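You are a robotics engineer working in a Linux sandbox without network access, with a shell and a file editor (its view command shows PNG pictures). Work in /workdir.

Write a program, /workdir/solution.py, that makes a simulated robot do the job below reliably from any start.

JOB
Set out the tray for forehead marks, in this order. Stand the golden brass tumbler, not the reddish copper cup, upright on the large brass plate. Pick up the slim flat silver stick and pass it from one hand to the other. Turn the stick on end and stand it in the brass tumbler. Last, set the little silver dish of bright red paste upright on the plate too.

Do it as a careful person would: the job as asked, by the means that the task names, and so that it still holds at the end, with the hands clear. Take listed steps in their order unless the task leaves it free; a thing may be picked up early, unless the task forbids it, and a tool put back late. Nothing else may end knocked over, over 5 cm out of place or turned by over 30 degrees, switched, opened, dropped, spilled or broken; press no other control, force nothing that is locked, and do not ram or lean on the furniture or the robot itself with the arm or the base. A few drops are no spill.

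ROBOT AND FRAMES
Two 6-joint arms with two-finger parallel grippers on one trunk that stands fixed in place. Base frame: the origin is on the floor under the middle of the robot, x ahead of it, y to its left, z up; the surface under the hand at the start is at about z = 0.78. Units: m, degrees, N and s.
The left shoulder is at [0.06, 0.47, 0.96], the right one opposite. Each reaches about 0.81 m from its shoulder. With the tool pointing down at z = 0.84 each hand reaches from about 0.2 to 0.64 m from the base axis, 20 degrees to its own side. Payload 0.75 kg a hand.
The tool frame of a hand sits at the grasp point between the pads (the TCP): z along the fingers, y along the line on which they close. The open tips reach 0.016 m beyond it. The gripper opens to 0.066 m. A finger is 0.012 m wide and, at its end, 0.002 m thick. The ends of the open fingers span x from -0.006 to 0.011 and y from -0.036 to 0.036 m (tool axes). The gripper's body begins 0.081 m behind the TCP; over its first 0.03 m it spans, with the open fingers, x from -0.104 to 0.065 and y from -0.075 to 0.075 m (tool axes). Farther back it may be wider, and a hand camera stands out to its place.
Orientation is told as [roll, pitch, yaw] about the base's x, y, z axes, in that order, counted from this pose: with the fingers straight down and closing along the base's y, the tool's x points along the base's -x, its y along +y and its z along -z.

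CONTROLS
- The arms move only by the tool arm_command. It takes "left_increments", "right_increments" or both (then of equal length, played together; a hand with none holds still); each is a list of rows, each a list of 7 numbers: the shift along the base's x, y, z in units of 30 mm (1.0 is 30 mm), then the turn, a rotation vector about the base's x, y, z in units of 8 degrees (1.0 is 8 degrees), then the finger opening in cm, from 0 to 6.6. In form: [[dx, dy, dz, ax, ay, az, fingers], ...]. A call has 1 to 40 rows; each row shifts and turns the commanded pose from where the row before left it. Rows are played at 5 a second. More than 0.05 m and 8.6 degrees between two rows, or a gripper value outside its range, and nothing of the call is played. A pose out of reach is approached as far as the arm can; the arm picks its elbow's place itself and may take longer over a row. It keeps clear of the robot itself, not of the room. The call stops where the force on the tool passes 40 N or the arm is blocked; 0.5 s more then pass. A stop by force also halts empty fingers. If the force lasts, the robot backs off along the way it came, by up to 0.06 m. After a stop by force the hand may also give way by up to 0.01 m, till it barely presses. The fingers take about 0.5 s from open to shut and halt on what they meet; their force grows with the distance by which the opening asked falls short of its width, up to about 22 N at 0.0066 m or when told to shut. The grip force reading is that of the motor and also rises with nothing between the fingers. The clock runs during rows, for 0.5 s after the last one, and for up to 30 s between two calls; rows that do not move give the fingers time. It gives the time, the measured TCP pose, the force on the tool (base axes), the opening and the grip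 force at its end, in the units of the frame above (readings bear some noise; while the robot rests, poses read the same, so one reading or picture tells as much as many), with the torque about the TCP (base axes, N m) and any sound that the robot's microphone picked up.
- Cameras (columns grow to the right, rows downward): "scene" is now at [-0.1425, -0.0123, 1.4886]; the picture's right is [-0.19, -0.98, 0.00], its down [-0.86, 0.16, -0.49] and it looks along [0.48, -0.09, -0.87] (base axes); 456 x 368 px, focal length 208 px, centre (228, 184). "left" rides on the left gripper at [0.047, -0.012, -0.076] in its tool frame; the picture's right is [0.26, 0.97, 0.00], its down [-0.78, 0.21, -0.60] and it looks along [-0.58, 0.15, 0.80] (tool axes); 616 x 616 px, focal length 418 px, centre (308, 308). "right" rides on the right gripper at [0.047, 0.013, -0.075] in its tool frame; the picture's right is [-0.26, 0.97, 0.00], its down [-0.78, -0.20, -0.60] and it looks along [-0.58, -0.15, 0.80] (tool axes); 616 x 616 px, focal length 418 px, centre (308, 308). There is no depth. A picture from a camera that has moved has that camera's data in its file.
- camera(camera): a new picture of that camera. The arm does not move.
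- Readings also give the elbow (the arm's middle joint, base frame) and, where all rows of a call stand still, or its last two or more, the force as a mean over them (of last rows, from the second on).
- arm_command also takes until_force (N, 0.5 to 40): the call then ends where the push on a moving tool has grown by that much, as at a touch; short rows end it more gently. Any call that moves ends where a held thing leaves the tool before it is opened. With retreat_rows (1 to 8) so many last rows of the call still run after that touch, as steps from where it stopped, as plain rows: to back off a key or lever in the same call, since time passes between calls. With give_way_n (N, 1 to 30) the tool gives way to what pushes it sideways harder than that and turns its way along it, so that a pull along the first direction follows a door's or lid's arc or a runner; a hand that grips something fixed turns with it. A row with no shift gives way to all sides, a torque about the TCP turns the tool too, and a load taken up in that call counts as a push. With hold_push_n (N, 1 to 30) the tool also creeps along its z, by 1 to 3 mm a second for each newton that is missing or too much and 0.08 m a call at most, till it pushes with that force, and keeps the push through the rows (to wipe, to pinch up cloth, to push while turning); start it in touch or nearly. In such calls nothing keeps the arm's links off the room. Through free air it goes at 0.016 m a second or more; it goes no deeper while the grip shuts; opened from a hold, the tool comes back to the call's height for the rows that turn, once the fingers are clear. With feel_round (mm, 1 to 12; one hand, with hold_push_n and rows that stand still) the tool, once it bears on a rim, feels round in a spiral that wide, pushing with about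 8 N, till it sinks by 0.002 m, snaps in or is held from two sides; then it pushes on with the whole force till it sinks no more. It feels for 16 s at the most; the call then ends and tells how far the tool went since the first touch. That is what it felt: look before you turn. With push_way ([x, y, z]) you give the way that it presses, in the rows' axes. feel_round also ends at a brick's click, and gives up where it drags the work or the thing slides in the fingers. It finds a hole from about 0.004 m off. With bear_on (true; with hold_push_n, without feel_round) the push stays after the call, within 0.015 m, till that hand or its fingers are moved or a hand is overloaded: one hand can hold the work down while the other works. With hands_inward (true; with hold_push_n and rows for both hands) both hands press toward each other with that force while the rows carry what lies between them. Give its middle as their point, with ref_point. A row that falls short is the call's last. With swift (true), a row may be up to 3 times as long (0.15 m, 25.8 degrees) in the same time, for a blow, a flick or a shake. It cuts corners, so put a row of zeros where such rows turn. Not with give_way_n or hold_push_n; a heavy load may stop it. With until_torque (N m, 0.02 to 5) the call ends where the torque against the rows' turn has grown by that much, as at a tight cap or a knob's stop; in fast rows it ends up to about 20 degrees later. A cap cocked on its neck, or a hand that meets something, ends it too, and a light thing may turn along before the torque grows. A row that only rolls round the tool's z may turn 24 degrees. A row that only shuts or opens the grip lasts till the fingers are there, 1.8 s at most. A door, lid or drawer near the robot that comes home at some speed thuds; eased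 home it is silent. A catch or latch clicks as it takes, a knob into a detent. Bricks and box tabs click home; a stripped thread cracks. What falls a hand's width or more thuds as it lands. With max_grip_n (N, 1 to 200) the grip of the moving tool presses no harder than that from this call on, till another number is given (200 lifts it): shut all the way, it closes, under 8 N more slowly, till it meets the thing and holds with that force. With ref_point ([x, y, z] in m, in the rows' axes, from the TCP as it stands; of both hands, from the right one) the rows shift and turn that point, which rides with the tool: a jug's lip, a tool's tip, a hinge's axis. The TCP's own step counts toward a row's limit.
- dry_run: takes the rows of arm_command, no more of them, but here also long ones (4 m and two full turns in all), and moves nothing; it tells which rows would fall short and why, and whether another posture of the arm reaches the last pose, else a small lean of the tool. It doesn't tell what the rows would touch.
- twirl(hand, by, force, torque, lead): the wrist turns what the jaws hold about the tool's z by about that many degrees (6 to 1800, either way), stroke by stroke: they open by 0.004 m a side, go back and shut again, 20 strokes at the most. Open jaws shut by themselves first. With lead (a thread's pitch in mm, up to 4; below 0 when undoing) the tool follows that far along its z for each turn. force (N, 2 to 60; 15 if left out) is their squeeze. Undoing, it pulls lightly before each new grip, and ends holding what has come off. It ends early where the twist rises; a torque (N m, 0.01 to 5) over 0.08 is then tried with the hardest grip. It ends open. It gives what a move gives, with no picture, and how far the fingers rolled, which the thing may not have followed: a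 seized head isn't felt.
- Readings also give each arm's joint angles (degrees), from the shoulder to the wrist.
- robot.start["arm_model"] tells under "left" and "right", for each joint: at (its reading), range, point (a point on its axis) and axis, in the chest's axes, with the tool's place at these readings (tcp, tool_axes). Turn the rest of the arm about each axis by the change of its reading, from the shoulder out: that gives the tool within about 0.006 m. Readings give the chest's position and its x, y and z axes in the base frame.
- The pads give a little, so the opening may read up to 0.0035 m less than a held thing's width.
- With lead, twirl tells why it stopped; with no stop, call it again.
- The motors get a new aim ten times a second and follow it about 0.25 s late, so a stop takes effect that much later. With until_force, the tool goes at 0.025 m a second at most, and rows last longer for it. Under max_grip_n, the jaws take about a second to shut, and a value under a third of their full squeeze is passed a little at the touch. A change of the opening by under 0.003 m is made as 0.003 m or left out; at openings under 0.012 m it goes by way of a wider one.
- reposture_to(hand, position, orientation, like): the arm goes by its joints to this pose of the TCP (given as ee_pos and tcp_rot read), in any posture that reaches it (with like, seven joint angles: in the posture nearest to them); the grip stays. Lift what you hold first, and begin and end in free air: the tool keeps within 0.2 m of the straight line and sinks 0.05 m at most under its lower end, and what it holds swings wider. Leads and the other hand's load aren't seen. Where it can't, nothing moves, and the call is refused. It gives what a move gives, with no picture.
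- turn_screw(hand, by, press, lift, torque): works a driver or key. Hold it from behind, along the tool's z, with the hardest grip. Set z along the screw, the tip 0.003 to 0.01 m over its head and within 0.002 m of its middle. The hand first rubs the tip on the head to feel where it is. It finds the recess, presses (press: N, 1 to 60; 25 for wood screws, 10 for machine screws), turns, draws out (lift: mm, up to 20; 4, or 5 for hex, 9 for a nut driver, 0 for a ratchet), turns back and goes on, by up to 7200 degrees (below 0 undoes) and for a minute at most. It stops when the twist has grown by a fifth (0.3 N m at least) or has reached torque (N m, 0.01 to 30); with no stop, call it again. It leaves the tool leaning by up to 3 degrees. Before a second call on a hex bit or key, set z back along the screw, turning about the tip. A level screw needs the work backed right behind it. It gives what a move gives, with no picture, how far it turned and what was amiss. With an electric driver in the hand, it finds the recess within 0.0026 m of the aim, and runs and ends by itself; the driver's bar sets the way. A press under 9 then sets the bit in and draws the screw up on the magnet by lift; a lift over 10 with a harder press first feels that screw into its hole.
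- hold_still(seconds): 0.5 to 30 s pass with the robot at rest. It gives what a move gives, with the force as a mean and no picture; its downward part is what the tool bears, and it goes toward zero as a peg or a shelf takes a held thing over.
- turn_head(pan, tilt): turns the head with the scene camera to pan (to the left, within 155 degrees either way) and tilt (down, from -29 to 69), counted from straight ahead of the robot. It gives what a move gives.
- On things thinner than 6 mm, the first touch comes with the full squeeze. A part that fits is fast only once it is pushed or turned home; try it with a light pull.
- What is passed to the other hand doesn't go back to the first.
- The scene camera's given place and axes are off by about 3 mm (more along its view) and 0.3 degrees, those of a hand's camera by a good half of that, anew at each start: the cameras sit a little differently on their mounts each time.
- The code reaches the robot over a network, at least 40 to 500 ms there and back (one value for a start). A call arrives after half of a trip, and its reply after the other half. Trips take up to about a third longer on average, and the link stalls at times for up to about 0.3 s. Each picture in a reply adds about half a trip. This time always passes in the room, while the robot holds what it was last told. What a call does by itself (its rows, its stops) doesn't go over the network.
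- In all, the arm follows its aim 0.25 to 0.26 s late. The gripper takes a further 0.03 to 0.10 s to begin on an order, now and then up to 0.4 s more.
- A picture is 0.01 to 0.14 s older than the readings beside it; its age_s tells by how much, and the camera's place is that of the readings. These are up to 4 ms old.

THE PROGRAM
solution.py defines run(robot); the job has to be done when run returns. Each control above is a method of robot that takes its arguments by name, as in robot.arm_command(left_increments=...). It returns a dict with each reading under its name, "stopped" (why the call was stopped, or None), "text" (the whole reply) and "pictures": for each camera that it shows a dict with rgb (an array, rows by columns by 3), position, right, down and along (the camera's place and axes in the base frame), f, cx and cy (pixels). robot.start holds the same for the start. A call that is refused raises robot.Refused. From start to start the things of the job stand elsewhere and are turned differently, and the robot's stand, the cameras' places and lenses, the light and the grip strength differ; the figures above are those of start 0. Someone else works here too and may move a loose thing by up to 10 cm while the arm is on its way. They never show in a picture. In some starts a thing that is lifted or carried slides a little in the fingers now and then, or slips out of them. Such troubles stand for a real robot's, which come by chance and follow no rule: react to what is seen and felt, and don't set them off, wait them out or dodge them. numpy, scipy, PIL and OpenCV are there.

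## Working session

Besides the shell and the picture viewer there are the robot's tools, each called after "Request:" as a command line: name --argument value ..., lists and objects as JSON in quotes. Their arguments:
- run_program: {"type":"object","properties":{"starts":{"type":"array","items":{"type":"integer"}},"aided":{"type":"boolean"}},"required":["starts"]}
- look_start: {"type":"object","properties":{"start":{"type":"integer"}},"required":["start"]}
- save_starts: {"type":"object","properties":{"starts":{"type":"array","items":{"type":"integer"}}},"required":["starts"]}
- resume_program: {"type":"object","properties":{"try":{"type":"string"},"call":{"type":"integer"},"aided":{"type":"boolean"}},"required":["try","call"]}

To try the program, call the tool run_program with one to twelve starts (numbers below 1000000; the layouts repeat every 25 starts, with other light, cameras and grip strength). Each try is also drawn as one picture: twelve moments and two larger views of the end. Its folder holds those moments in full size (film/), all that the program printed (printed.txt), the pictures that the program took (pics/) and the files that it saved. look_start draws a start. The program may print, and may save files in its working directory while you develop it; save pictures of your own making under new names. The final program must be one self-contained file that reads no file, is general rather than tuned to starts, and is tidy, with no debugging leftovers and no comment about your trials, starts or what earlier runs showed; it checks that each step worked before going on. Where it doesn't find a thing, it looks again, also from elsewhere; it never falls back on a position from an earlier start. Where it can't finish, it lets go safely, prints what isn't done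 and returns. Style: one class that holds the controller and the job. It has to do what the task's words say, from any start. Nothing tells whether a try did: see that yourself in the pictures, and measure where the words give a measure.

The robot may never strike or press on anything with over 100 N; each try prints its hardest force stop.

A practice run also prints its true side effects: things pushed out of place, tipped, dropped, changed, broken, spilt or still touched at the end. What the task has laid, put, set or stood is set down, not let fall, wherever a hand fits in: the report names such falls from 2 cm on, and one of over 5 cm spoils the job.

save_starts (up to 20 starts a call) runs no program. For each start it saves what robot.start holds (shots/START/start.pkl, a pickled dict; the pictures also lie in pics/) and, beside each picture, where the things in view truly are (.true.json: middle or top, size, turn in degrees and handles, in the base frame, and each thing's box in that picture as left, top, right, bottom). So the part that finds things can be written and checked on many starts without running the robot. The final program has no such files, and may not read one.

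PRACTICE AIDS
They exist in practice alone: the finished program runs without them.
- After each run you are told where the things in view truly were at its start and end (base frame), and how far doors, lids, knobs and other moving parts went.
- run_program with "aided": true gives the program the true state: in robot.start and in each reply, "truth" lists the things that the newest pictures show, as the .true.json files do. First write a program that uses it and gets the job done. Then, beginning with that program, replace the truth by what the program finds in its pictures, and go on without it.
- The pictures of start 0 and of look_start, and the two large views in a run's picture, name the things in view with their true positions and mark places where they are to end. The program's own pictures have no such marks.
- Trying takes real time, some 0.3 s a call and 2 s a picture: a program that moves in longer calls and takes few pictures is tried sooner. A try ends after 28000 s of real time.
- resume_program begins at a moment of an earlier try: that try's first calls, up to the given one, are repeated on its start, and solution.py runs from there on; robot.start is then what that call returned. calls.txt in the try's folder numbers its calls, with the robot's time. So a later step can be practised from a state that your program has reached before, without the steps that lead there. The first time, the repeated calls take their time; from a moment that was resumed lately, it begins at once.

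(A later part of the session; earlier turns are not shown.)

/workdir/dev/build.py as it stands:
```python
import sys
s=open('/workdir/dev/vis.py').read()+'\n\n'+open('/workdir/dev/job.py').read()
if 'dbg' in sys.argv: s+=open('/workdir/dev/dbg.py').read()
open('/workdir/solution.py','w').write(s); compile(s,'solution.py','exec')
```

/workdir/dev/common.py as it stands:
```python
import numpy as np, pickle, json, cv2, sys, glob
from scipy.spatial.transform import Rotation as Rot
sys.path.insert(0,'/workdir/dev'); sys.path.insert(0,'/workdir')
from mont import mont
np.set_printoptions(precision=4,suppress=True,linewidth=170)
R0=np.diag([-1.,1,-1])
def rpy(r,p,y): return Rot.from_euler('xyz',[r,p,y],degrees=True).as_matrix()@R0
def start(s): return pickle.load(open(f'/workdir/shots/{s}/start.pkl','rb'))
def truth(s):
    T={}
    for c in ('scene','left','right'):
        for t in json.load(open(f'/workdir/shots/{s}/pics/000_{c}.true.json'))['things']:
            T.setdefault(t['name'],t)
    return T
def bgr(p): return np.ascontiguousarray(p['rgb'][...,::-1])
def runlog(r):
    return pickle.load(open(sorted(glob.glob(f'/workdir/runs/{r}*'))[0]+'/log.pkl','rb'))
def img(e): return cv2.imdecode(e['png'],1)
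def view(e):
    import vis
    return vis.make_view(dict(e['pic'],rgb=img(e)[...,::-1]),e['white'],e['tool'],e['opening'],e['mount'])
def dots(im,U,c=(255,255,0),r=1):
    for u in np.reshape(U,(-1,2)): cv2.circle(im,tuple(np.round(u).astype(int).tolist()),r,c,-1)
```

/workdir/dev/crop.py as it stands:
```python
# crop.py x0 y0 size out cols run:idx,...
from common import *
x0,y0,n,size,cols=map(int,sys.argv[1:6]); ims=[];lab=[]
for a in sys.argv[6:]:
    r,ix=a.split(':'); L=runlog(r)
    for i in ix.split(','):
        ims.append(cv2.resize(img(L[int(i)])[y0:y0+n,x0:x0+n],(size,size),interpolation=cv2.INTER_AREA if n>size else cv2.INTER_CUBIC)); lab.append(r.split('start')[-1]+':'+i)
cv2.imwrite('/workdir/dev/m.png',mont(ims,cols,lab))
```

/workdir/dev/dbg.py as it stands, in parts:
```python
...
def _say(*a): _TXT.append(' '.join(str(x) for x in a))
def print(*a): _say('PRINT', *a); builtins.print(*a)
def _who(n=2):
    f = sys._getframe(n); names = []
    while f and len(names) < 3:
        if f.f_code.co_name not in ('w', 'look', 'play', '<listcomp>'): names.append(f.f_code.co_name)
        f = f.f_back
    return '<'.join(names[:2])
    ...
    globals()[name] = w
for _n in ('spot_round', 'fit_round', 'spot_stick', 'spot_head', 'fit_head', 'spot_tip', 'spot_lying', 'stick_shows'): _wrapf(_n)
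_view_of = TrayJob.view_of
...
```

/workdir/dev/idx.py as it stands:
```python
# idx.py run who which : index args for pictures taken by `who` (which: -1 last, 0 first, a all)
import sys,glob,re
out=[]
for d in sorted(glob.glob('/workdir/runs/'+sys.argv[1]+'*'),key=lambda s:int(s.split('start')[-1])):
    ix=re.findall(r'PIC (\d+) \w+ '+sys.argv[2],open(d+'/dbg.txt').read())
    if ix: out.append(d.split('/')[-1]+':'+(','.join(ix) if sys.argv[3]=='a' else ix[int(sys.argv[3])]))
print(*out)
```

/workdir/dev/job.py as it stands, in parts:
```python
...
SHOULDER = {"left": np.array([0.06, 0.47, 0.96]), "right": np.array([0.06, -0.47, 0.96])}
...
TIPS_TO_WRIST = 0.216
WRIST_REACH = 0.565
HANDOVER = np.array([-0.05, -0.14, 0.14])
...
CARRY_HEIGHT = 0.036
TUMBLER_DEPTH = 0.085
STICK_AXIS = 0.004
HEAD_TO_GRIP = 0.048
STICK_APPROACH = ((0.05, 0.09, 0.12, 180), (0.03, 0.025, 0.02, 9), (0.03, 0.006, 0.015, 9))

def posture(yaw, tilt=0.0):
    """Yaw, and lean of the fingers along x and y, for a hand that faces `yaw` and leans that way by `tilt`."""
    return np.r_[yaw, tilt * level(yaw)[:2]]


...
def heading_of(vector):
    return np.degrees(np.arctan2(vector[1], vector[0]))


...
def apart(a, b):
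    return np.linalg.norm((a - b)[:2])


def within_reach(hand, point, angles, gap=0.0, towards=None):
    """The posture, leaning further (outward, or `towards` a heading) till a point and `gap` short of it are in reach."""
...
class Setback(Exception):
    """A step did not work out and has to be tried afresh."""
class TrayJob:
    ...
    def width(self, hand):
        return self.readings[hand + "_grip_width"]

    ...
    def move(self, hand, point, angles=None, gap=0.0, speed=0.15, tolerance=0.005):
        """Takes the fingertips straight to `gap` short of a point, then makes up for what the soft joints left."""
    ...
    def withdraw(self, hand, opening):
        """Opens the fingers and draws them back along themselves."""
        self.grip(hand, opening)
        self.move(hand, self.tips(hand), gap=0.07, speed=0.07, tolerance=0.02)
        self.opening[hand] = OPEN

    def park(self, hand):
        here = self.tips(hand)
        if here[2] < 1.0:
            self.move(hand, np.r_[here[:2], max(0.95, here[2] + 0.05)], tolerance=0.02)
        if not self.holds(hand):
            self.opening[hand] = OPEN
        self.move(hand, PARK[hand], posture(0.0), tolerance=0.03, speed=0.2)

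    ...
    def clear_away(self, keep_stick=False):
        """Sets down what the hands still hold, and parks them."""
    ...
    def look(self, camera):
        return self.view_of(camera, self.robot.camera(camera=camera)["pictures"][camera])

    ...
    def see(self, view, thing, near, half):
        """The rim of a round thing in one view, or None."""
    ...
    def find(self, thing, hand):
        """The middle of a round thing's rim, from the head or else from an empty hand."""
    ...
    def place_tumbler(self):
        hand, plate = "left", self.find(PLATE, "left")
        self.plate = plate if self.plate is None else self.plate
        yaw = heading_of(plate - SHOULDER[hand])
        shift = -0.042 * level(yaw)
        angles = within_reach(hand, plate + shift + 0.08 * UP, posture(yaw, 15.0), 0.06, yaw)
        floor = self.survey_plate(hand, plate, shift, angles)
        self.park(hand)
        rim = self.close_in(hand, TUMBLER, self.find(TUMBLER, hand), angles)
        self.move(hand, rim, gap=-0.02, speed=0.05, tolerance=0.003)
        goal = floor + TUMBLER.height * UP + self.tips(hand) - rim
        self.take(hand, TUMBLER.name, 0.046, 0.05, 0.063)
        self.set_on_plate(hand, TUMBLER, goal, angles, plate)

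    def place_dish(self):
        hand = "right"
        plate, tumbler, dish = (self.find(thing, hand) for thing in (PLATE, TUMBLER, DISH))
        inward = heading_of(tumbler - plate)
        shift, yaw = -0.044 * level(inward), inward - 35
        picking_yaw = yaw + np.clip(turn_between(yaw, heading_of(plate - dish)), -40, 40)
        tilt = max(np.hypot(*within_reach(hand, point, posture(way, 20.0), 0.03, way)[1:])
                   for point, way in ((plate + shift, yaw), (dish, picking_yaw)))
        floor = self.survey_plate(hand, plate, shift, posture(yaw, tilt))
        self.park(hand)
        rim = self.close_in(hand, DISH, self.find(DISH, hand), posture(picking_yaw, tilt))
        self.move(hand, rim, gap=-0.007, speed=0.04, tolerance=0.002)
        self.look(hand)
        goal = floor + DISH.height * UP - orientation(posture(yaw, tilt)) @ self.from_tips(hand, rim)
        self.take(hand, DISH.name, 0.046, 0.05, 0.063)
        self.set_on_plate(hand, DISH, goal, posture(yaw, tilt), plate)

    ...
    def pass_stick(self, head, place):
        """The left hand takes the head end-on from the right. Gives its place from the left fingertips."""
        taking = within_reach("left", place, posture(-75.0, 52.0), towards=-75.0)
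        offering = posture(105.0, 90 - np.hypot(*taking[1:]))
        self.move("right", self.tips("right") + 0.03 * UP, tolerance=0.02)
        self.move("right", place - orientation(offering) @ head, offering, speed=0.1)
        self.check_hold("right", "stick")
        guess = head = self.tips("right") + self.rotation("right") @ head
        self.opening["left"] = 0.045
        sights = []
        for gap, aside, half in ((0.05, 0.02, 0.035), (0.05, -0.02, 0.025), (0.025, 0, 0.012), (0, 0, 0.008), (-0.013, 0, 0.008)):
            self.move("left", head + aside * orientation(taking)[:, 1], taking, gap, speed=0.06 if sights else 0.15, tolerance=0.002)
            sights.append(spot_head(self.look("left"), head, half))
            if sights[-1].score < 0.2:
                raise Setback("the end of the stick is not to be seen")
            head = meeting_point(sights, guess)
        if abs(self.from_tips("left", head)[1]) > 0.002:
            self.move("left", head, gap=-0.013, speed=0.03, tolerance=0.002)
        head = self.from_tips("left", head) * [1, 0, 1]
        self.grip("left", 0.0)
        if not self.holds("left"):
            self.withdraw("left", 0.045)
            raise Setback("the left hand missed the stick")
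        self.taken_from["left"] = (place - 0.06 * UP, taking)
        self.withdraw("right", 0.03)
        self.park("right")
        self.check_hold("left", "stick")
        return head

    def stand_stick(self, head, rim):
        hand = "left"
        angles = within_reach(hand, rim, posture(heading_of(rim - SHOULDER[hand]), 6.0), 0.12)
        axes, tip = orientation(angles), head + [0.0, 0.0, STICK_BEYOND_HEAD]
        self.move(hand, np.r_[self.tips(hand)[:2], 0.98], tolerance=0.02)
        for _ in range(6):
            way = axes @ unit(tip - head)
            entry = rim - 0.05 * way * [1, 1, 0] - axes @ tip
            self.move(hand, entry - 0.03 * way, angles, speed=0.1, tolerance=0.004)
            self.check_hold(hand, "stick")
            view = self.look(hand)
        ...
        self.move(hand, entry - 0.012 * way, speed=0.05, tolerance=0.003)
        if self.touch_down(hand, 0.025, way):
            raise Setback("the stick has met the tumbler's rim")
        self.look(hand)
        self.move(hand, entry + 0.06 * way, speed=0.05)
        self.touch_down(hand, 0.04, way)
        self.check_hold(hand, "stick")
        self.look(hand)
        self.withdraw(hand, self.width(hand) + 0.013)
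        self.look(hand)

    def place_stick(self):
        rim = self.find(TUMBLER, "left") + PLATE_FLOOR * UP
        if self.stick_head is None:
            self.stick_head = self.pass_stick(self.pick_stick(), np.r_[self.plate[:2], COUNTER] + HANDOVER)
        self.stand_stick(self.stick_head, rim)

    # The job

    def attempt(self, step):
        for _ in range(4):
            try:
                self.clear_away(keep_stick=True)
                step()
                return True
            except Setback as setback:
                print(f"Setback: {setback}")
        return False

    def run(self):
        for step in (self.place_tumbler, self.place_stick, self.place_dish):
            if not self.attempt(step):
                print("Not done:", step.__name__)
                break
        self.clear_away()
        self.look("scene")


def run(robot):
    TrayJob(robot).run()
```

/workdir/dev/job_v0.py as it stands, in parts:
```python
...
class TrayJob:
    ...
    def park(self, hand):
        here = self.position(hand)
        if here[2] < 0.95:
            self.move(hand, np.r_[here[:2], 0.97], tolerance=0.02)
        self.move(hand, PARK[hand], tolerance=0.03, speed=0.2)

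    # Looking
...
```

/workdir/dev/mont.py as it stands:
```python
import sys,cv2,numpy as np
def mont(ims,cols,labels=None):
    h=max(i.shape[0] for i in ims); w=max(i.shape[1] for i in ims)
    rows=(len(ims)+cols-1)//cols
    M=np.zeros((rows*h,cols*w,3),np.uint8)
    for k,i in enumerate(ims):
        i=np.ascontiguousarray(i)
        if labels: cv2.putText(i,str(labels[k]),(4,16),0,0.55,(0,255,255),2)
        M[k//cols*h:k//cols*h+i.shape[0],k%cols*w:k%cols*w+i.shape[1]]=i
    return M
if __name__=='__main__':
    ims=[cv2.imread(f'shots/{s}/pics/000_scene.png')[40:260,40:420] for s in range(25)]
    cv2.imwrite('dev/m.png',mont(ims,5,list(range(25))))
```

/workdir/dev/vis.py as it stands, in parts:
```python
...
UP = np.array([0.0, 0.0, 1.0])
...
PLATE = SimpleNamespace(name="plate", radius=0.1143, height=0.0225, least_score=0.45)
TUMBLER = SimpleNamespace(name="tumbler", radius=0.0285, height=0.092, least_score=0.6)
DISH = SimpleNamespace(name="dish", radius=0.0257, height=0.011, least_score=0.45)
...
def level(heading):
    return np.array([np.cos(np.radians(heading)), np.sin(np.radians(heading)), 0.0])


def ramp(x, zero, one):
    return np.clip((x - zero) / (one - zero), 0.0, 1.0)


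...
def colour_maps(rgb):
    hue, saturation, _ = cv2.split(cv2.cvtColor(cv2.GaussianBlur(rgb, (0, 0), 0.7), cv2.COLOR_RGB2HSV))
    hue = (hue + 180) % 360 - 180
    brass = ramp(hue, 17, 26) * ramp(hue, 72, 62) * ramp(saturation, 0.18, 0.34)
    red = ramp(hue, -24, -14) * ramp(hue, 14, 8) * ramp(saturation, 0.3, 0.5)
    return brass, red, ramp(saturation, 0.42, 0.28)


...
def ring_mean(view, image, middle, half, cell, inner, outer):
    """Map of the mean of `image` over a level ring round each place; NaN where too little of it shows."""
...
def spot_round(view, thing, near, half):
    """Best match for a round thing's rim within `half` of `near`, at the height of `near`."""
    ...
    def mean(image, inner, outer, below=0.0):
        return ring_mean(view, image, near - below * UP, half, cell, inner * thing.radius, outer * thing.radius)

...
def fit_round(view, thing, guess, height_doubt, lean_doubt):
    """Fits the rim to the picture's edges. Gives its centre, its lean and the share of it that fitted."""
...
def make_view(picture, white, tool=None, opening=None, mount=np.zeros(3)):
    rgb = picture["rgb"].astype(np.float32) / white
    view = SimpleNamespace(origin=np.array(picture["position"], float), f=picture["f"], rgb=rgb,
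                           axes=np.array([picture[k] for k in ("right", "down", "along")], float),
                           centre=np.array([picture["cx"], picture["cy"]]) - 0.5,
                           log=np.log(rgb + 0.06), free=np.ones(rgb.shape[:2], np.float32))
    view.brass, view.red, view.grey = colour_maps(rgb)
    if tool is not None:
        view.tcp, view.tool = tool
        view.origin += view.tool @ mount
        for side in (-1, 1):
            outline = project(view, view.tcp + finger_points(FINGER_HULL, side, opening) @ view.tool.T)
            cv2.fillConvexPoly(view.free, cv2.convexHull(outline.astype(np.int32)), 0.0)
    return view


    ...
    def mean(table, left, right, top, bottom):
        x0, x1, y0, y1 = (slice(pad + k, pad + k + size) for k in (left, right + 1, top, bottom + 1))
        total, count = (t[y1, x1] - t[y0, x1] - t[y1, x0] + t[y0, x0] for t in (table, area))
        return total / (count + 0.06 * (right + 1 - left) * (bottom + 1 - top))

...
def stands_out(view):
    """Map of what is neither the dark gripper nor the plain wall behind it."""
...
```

View /workdir/dev/m.png

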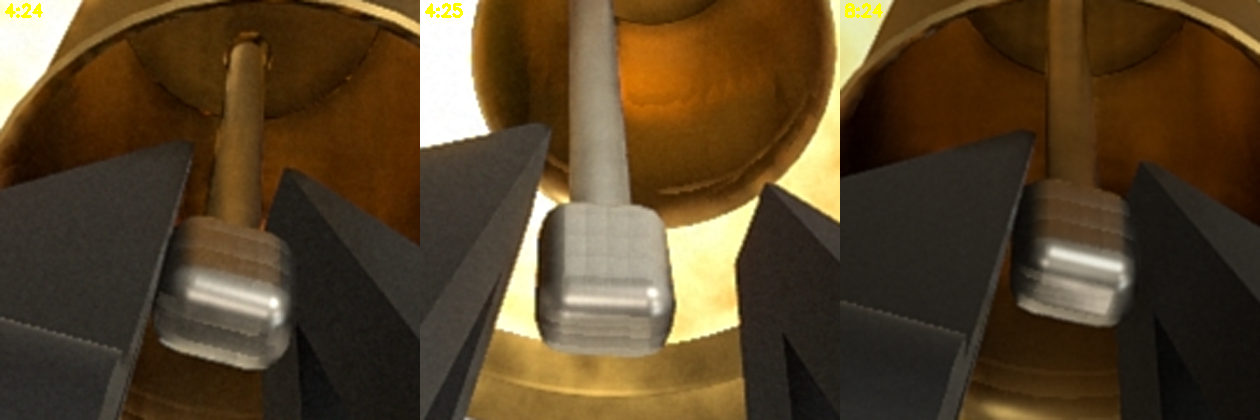

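```bash
cd /workdir/dev; cat > hd.py <<'E'
from common import *
import vis,re
for d in sorted(glob.glob('/workdir/runs/'+sys.argv[1]+'*'),key=lambda s:int(s.split('start')[-1])):
    L=pickle.load(open(d+'/log.pkl','rb')); txt=open(d+'/dbg.txt').read()
    z=[float(m.split()[2]) for m in re.findall(r'l grip<withdraw.*-> \[(.*?)\]',txt)]
    S=[(e,f[2],f[1][0]) for e in L for f in e.get('fits',[]) if f[0]=='spot_head']
    if not S: continue
    S=S[-5:]
    out=[]
    for e,s,near in S:
        tcp,R=e['tool']; out.append(np.round(((near-tcp)@R-[.003,0,.016])*1e3,0).astype(int))
    e,s,near=S[-1]; v=view(e); m=vis.stands_out(v); u=s.pixel
    row=m[u[1]-3:u[1]+4,u[0]-45:u[0]+46].mean(0)
    wpx=(row>0.25).sum(); dep=(near-v.origin)@v.axes[2]
    w=re.findall(r'l grip<pass_stick.* w([\d.]+)',txt)
    print(d.split('start')[-1],'dz %.1f'%(z[-1]-z[-2]),'w',w,'px',u,'width mm %.1f'%(wpx*dep/v.f*1e3),'head move',np.round((S[-1][2]-S[0][2])@e['tool'][1]*1e3,1), np.round((S[-1][2]-S[2][2])@e['tool'][1]*1e3,1),[round(float(x[1].score),2) for x in S])
E
python3 hd.py 008;  python3 crop.py 200 130 200 220 6 $(python3 idx.py 008 pass_stick -1)
```

```text
0 dz 10.8 w ['11.1'] px [312 255] width mm 9.4 head move [-1.5 -6.6  9.7] [4.1 1.4 2.6] [0.75, 0.63, 0.55, 0.47, 0.48]
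1 dz 19.2 w ['11.0'] px [311 265] width mm 8.2 head move [  0.5 -12.3  -0.5] [ 0.6  0.1 -3.9] [0.83, 0.68, 0.72, 0.6, 0.52]
3 dz 30.3 w ['11.0'] px [309 255] width mm 7.0 head move [13.  -4.8  2.5] [-1.6 -0.8  1.2] [0.78, 0.66, 0.66, 0.63, 0.56]
4 dz 10.0 w ['10.1'] px [310 270] width mm 3.7 head move [  1.5 -12.2  11.1] [ 1.2 -2.9  5.5] [0.76, 0.67, 0.64, 0.42, 0.45]
5 dz 9.2 w ['10.8'] px [317 267] width mm 7.0 head move [-3.2  2.8  1.9] [ 0.6 -1.5  3.1] [0.71, 0.67, 0.69, 0.52, 0.46]
7 dz 21.5 w ['11.0'] px [303 258] width mm 10.3 head move [ 3.2 16.1 -3. ] [-1.3  1.  -0.5] [0.74, 0.68, 0.68, 0.64, 0.55]
8 dz 19.7 w ['11.0'] px [329 262] width mm 5.8 head move [ 4.1 -1.3  1. ] [-1.3 -0.9 -2.4] [0.77, 0.68, 0.67, 0.59, 0.51]
9 dz 20.6 w ['10.9'] px [314 268] width mm 2.9 head move [ 9.1 -6.3 -0.3] [-0.  -0.3 -4.3] [0.82, 0.62, 0.65, 0.55, 0.43]
10 dz 17.1 w ['11.0'] px [307 265] width mm 10.2 head move [ 9.4 -6.5 -0.1] [ 1.3 -0.2 -2.2] [0.78, 0.64, 0.68, 0.63, 0.48]
11 dz 17.6 w ['10.9'] px [307 262] width mm 6.1 head move [-5.8 18.2 -5. ] [-0.4  0.6  0.8] [0.69, 0.69, 0.68, 0.6, 0.48]
12 dz 16.1 w ['11.1'] px [316 272] width mm 8.4 head move [-3.8 12.4 -4.9] [-1.4  0.3  0.9] [0.74, 0.73, 0.67, 0.55, 0.26]
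13 dz 17.7 w ['11.2'] px [315 265] width mm 5.1 head move [ 0.3  1.9 -2.4] [-0.7  0.2 -2.8] [0.83, 0.75, 0.76, 0.62, 0.45]
```

View /workdir/dev/m.png

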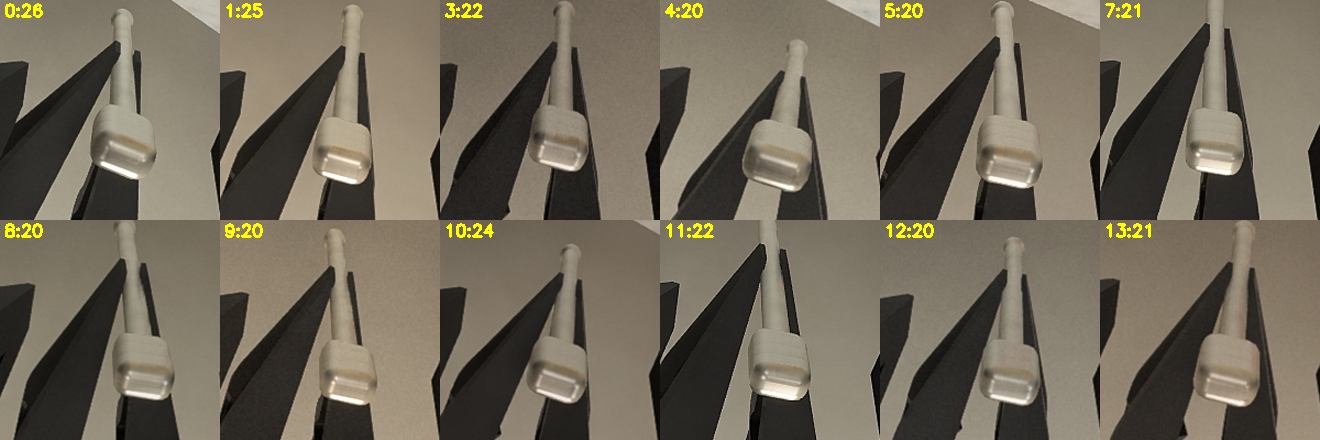

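```bash
cd /workdir/dev; cat > rch.py <<'E'
from common import *
S={"left": np.array([0.06, 0.47, 0.96]), "right": np.array([0.06, -0.47, 0.96])}
D=[]
for d in glob.glob('/workdir/runs/'+sys.argv[1]+'*'):
    for e in pickle.load(open(d+'/log.pkl','rb')):
        h=e['camera']
        if h=='scene': continue
        tcp,R=e['tool']; r=e['readings']
        D.append((np.linalg.norm(tcp-.2*R[:,2]-S[h]),np.linalg.norm(r[h+'_force']),r[h+'_joint angles'][3]))
D=np.array(D)
for a in np.arange(.3,.61,.02).tolist():
    m=(D[:,0]>=a)&(D[:,0]<a+.02)
    if m.any(): print('%.2f'%a,m.sum(),'F max %.1f'%D[m,1].max(),'elbow',D[m,2].min(),D[m,2].max())
print(np.round(D[np.argsort(-D[:,0])[:12]],3).tolist())
E
python3 rch.py 008
```

```text
0.30 3 F max 7.6 elbow 128.4 130.0
0.32 4 F max 7.8 elbow 123.3 127.4
0.34 10 F max 8.6 elbow 118.7 122.9
0.36 13 F max 15.3 elbow 114.0 117.2
0.38 18 F max 15.0 elbow 108.8 113.4
0.40 18 F max 16.3 elbow 103.5 108.3
0.42 43 F max 19.8 elbow 98.0 103.4
0.44 38 F max 18.3 elbow 92.6 98.1
0.46 33 F max 20.1 elbow 86.5 92.1
0.48 45 F max 23.5 elbow 80.1 86.2
0.50 42 F max 24.9 elbow 73.0 79.9
0.52 42 F max 22.6 elbow 65.3 73.0
0.54 40 F max 28.1 elbow 56.8 65.0
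0.56 12 F max 32.2 elbow 45.2 56.0
[[0.579, 19.058, 45.2], [0.578, 32.239, 45.9], [0.577, 0.735, 46.6], [0.575, 10.648, 48.0], [0.572, 5.569, 49.7], [0.57, 24.139, 50.6], [0.569, 1.025, 51.5], [0.569, 14.779, 51.4], [0.565, 28.879, 53.9], [0.561, 28.694, 55.6], [0.56, 26.543, 55.9], [0.56, 2.052, 56.0]]
```

```bash
cd /workdir/dev; cat >> vis.py <<'E'


def silver_in_mouth(view, rim):
    """The share of silver in the most silvery patch, as large as the stick's head, over the tumbler's mouth."""
    silver = view.grey * ramp(view.rgb[..., 0], 0.25, 0.4) * (1 - view.glare)
    cell, half = 0.001, 0.034
    share = np.nan_to_num(ring_mean(view, silver.astype(np.float32), rim + 0.012 * UP, half, cell, 0.0, 0.004))
    steps = (np.arange(len(share)) - len(share) // 2) * cell
    return share[np.hypot(*np.meshgrid(steps, steps)) < half].max()
E
python3 - <<'E'
s=open('/workdir/dev/vis.py').read()
s=s.replace("    view.brass, view.red, view.grey = colour_maps(rgb)\n","    view.brass, view.red, view.grey = colour_maps(rgb)\n    view.glare = cv2.blur((picture[\"rgb\"][..., 0] > 240).astype(np.float32), (3, 3))\n")
open('/workdir/dev/vis.py','w').write(s)
E
cat > sm.py <<'E'
from common import *
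import vis
for d in sorted(glob.glob('/workdir/runs/'+sys.argv[1]+'*'),key=lambda s:int(s.split('start')[-1])):
    L=pickle.load(open(d+'/log.pkl','rb')); out=[]
    for who in ('stand_stick','set_on_plate<place_tumbler'):
        e=[e for e in L if e['who'].startswith(who)][-1]; v=view(e)
        g=v.tcp+v.tool[:,2]*.07; g[2]=.877
        g,sc=vis.spot_round(v,vis.TUMBLER,g,.04); f=vis.fit_round(v,vis.TUMBLER,g,.01,.05)
        out+=['sc%.2f sup%.2f silver %.2f |'%(sc,f.support,vis.silver_in_mouth(v,f.centre))]
    print(d.split('start')[-1],*out)
E
python3 sm.py 008
```

```text
0 sc1.47 sup0.91 silver 0.80 | sc1.49 sup0.90 silver 0.02 |
1 sc1.38 sup0.78 silver 0.86 | sc1.49 sup0.88 silver 0.01 |
3 sc1.37 sup0.73 silver 0.83 | sc1.45 sup0.89 silver 0.14 |
4 sc1.27 sup0.69 silver 1.00 | sc1.50 sup0.96 silver 0.05 |
5 sc1.45 sup0.72 silver 0.79 | sc1.49 sup0.89 silver 0.02 |
7 sc1.27 sup0.90 silver 0.92 | sc1.49 sup0.89 silver 0.66 |
8 sc1.46 sup0.88 silver 0.88 | sc1.42 sup0.91 silver 0.47 |
9 sc1.38 sup0.90 silver 0.90 | sc1.49 sup0.55 silver 0.03 |
10 sc1.42 sup0.89 silver 1.00 | sc1.48 sup0.92 silver 0.25 |
11 sc1.44 sup0.80 silver 0.73 | sc1.49 sup0.86 silver 0.02 |
12 sc1.47 sup0.84 silver 1.00 | sc1.43 sup0.89 silver 0.02 |
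13 sc1.50 sup0.84 silver 1.00 | sc1.50 sup0.91 silver 0.95 |
```

```bash
cd /workdir/dev; python3 - <<'E'
s=open('vis.py').read()
i=s.index("def silver_in_mouth")
s=s[:i]+'''def silver_in_mouth(view, rim):
    """How well a silver spot as large as the stick's head shows against the brass at the tumbler's mouth."""
    silver = (view.grey * ramp(view.rgb[..., 0], 0.2, 0.35) * (1 - view.glare)).astype(np.float32)
    spot, around = (ring_mean(view, silver, rim + 0.006 * UP, 0.028, 0.001, *radii) for radii in ((0, 0.004), (0.01, 0.014)))
    return np.nan_to_num(spot - 1.5 * around).max()
'''
open('vis.py','w').write(s)
E
python3 sm.py 008; python3 sm.py 007_start2
```

```text
0 sc1.47 sup0.91 silver 0.81 | sc1.49 sup0.90 silver 0.02 |
1 sc1.38 sup0.78 silver 0.87 | sc1.49 sup0.88 silver 0.01 |
3 sc1.37 sup0.73 silver 0.83 | sc1.45 sup0.89 silver 0.04 |
4 sc1.27 sup0.69 silver 0.59 | sc1.50 sup0.96 silver 0.04 |
5 sc1.45 sup0.72 silver 0.80 | sc1.49 sup0.89 silver 0.01 |
7 sc1.27 sup0.90 silver 0.86 | sc1.49 sup0.89 silver 0.11 |
8 sc1.46 sup0.88 silver 0.90 | sc1.42 sup0.91 silver 0.10 |
9 sc1.38 sup0.90 silver 0.90 | sc1.49 sup0.55 silver 0.02 |
10 sc1.42 sup0.89 silver 0.99 | sc1.48 sup0.92 silver 0.20 |
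11 sc1.44 sup0.80 silver 0.74 | sc1.49 sup0.86 silver 0.01 |
12 sc1.47 sup0.84 silver 0.66 | sc1.43 sup0.89 silver 0.03 |
13 sc1.50 sup0.84 silver 0.90 | sc1.50 sup0.91 silver 0.05 |
2 sc1.43 sup0.92 silver 0.44 | sc1.50 sup0.95 silver 0.03 |
```

```bash
cd /workdir/dev; cat > ed.py <<'E'
class Ed:
    def __init__(s,f): s.f=f; s.t=open(f).read()
    def rep(s,a,b):
        assert s.t.count(a)==1,(s.t.count(a),a)
        s.t=s.t.replace(a,b)
    def between(s,a,b,new):
        i=s.t.index(a); j=s.t.index(b,i) if b else len(s.t)
        s.t=s.t[:i]+new+s.t[j:]
    def save(s): open(s.f,'w').write(s.t)
E
python3 - <<'E'
from ed import Ed
e=Ed('job.py')
e.rep("WRIST_REACH = 0.565","WRIST_REACH = 0.555")
e.rep("TUMBLER_DEPTH = 0.085\n","HEAD_DEPTH = 0.009\n")
e.rep('''        if here[2] < 1.0:
            self.move(hand, np.r_[here[:2], max(0.95, here[2] + 0.05)], tolerance=0.02)
''','''        if here[2] < 0.95:
            above = np.r_[here[:2], 0.97]
            self.move(hand, above, within_reach(hand, above, self.angles[hand]), tolerance=0.025)
''')
e.rep("self.move(hand, rim, gap=-0.02, speed=0.05, tolerance=0.003)","self.move(hand, rim - 0.02 * UP, speed=0.05, tolerance=0.003)")
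e.rep("self.move(hand, rim, gap=-0.007, speed=0.04, tolerance=0.002)","self.move(hand, rim - 0.007 * UP, speed=0.04, tolerance=0.002)")
e.rep("posture(way, 20.0), 0.03, way)","posture(way, 20.0), 0.07, way)")
e.rep("((0.05, 0.02, 0.035), (0.05, -0.02, 0.025), (0.025, 0, 0.012), (0, 0, 0.008), (-0.013, 0, 0.008))","HANDOVER_APPROACH")
e.rep("STICK_APPROACH = ","HANDOVER_APPROACH = ((0.05, 0.0, 0.035), (0.04, 0.03, 0.015), (0.04, -0.03, 0.015), (0.025, 0.0, 0.012),\n                     (0.005, 0.0, 0.008), (-HEAD_DEPTH, 0.0, 0.008))\nSTICK_APPROACH = ")
e.rep("gap=-0.013, speed=0.03","gap=-HEAD_DEPTH, speed=0.03")
e.rep("6.0), 0.12)","6.0), 0.135)")
e.rep("self.width(hand) + 0.013)","self.width(hand) + 0.016)")
e.between("    # The job","def run(robot)",'''    # The job

    def on_plate(self, thing, hand):
        return apart(self.find(thing, hand), self.find(PLATE, hand)) < 0.065

    def stick_in_tumbler(self):
        hand = "left"
        rim = self.find(TUMBLER, hand)
        for turn in (0, 50, -50):
            yaw = heading_of(rim - SHOULDER[hand]) + turn
            above = rim + 0.1 * UP - 0.015 * level(yaw)
            self.move(hand, above, within_reach(hand, above, posture(yaw)), tolerance=0.015)
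            view = self.look(hand)
            fit = self.see(view, TUMBLER, rim, 0.04)
            if fit and silver_in_mouth(view, fit.centre) > 0.3:
                return True
        return False

    def steps_that_hold(self, done):
        """How many of the first `done` steps are seen to hold."""
        checks = (lambda: self.on_plate(TUMBLER, "left"), self.stick_in_tumbler, lambda: self.on_plate(DISH, "right"))
        for count, check in enumerate(checks[:done]):
            holds = check()
            self.clear_away(keep_stick=True)
            if not holds:
                return count
        return done

    def run(self):
        steps = (self.place_tumbler, self.place_stick, self.place_dish)
        done, setbacks = 0, 0
        while done < len(steps) and setbacks < 10:
            try:
                self.clear_away(keep_stick=True)
                steps[done]()
                self.clear_away()
                tried, done = done + 1, self.steps_that_hold(done + 1)
                if done < tried:
                    raise Setback("the tray does not look as it should")
            except (Setback, self.robot.Refused) as setback:
                print(f"Setback: {setback}")
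                setbacks += 1
        self.clear_away()
        if done < len(steps):
            print("Not done:", steps[done].__name__)


''')
e.save()
e=Ed('dbg.py')
e.rep("'stick_shows'","'silver_in_mouth'")
e.rep("def print(*a): _say('PRINT', *a); builtins.print(*a)","def print(*a): _say('PRINT', *a); builtins.print('#%d' % _N[0], _who(), *[str(x)[:90] if 'Setback:' in str(x)[:9] else x for x in a])")
e.save()
E
python3 build.py dbg
```

```text
(no output)
```

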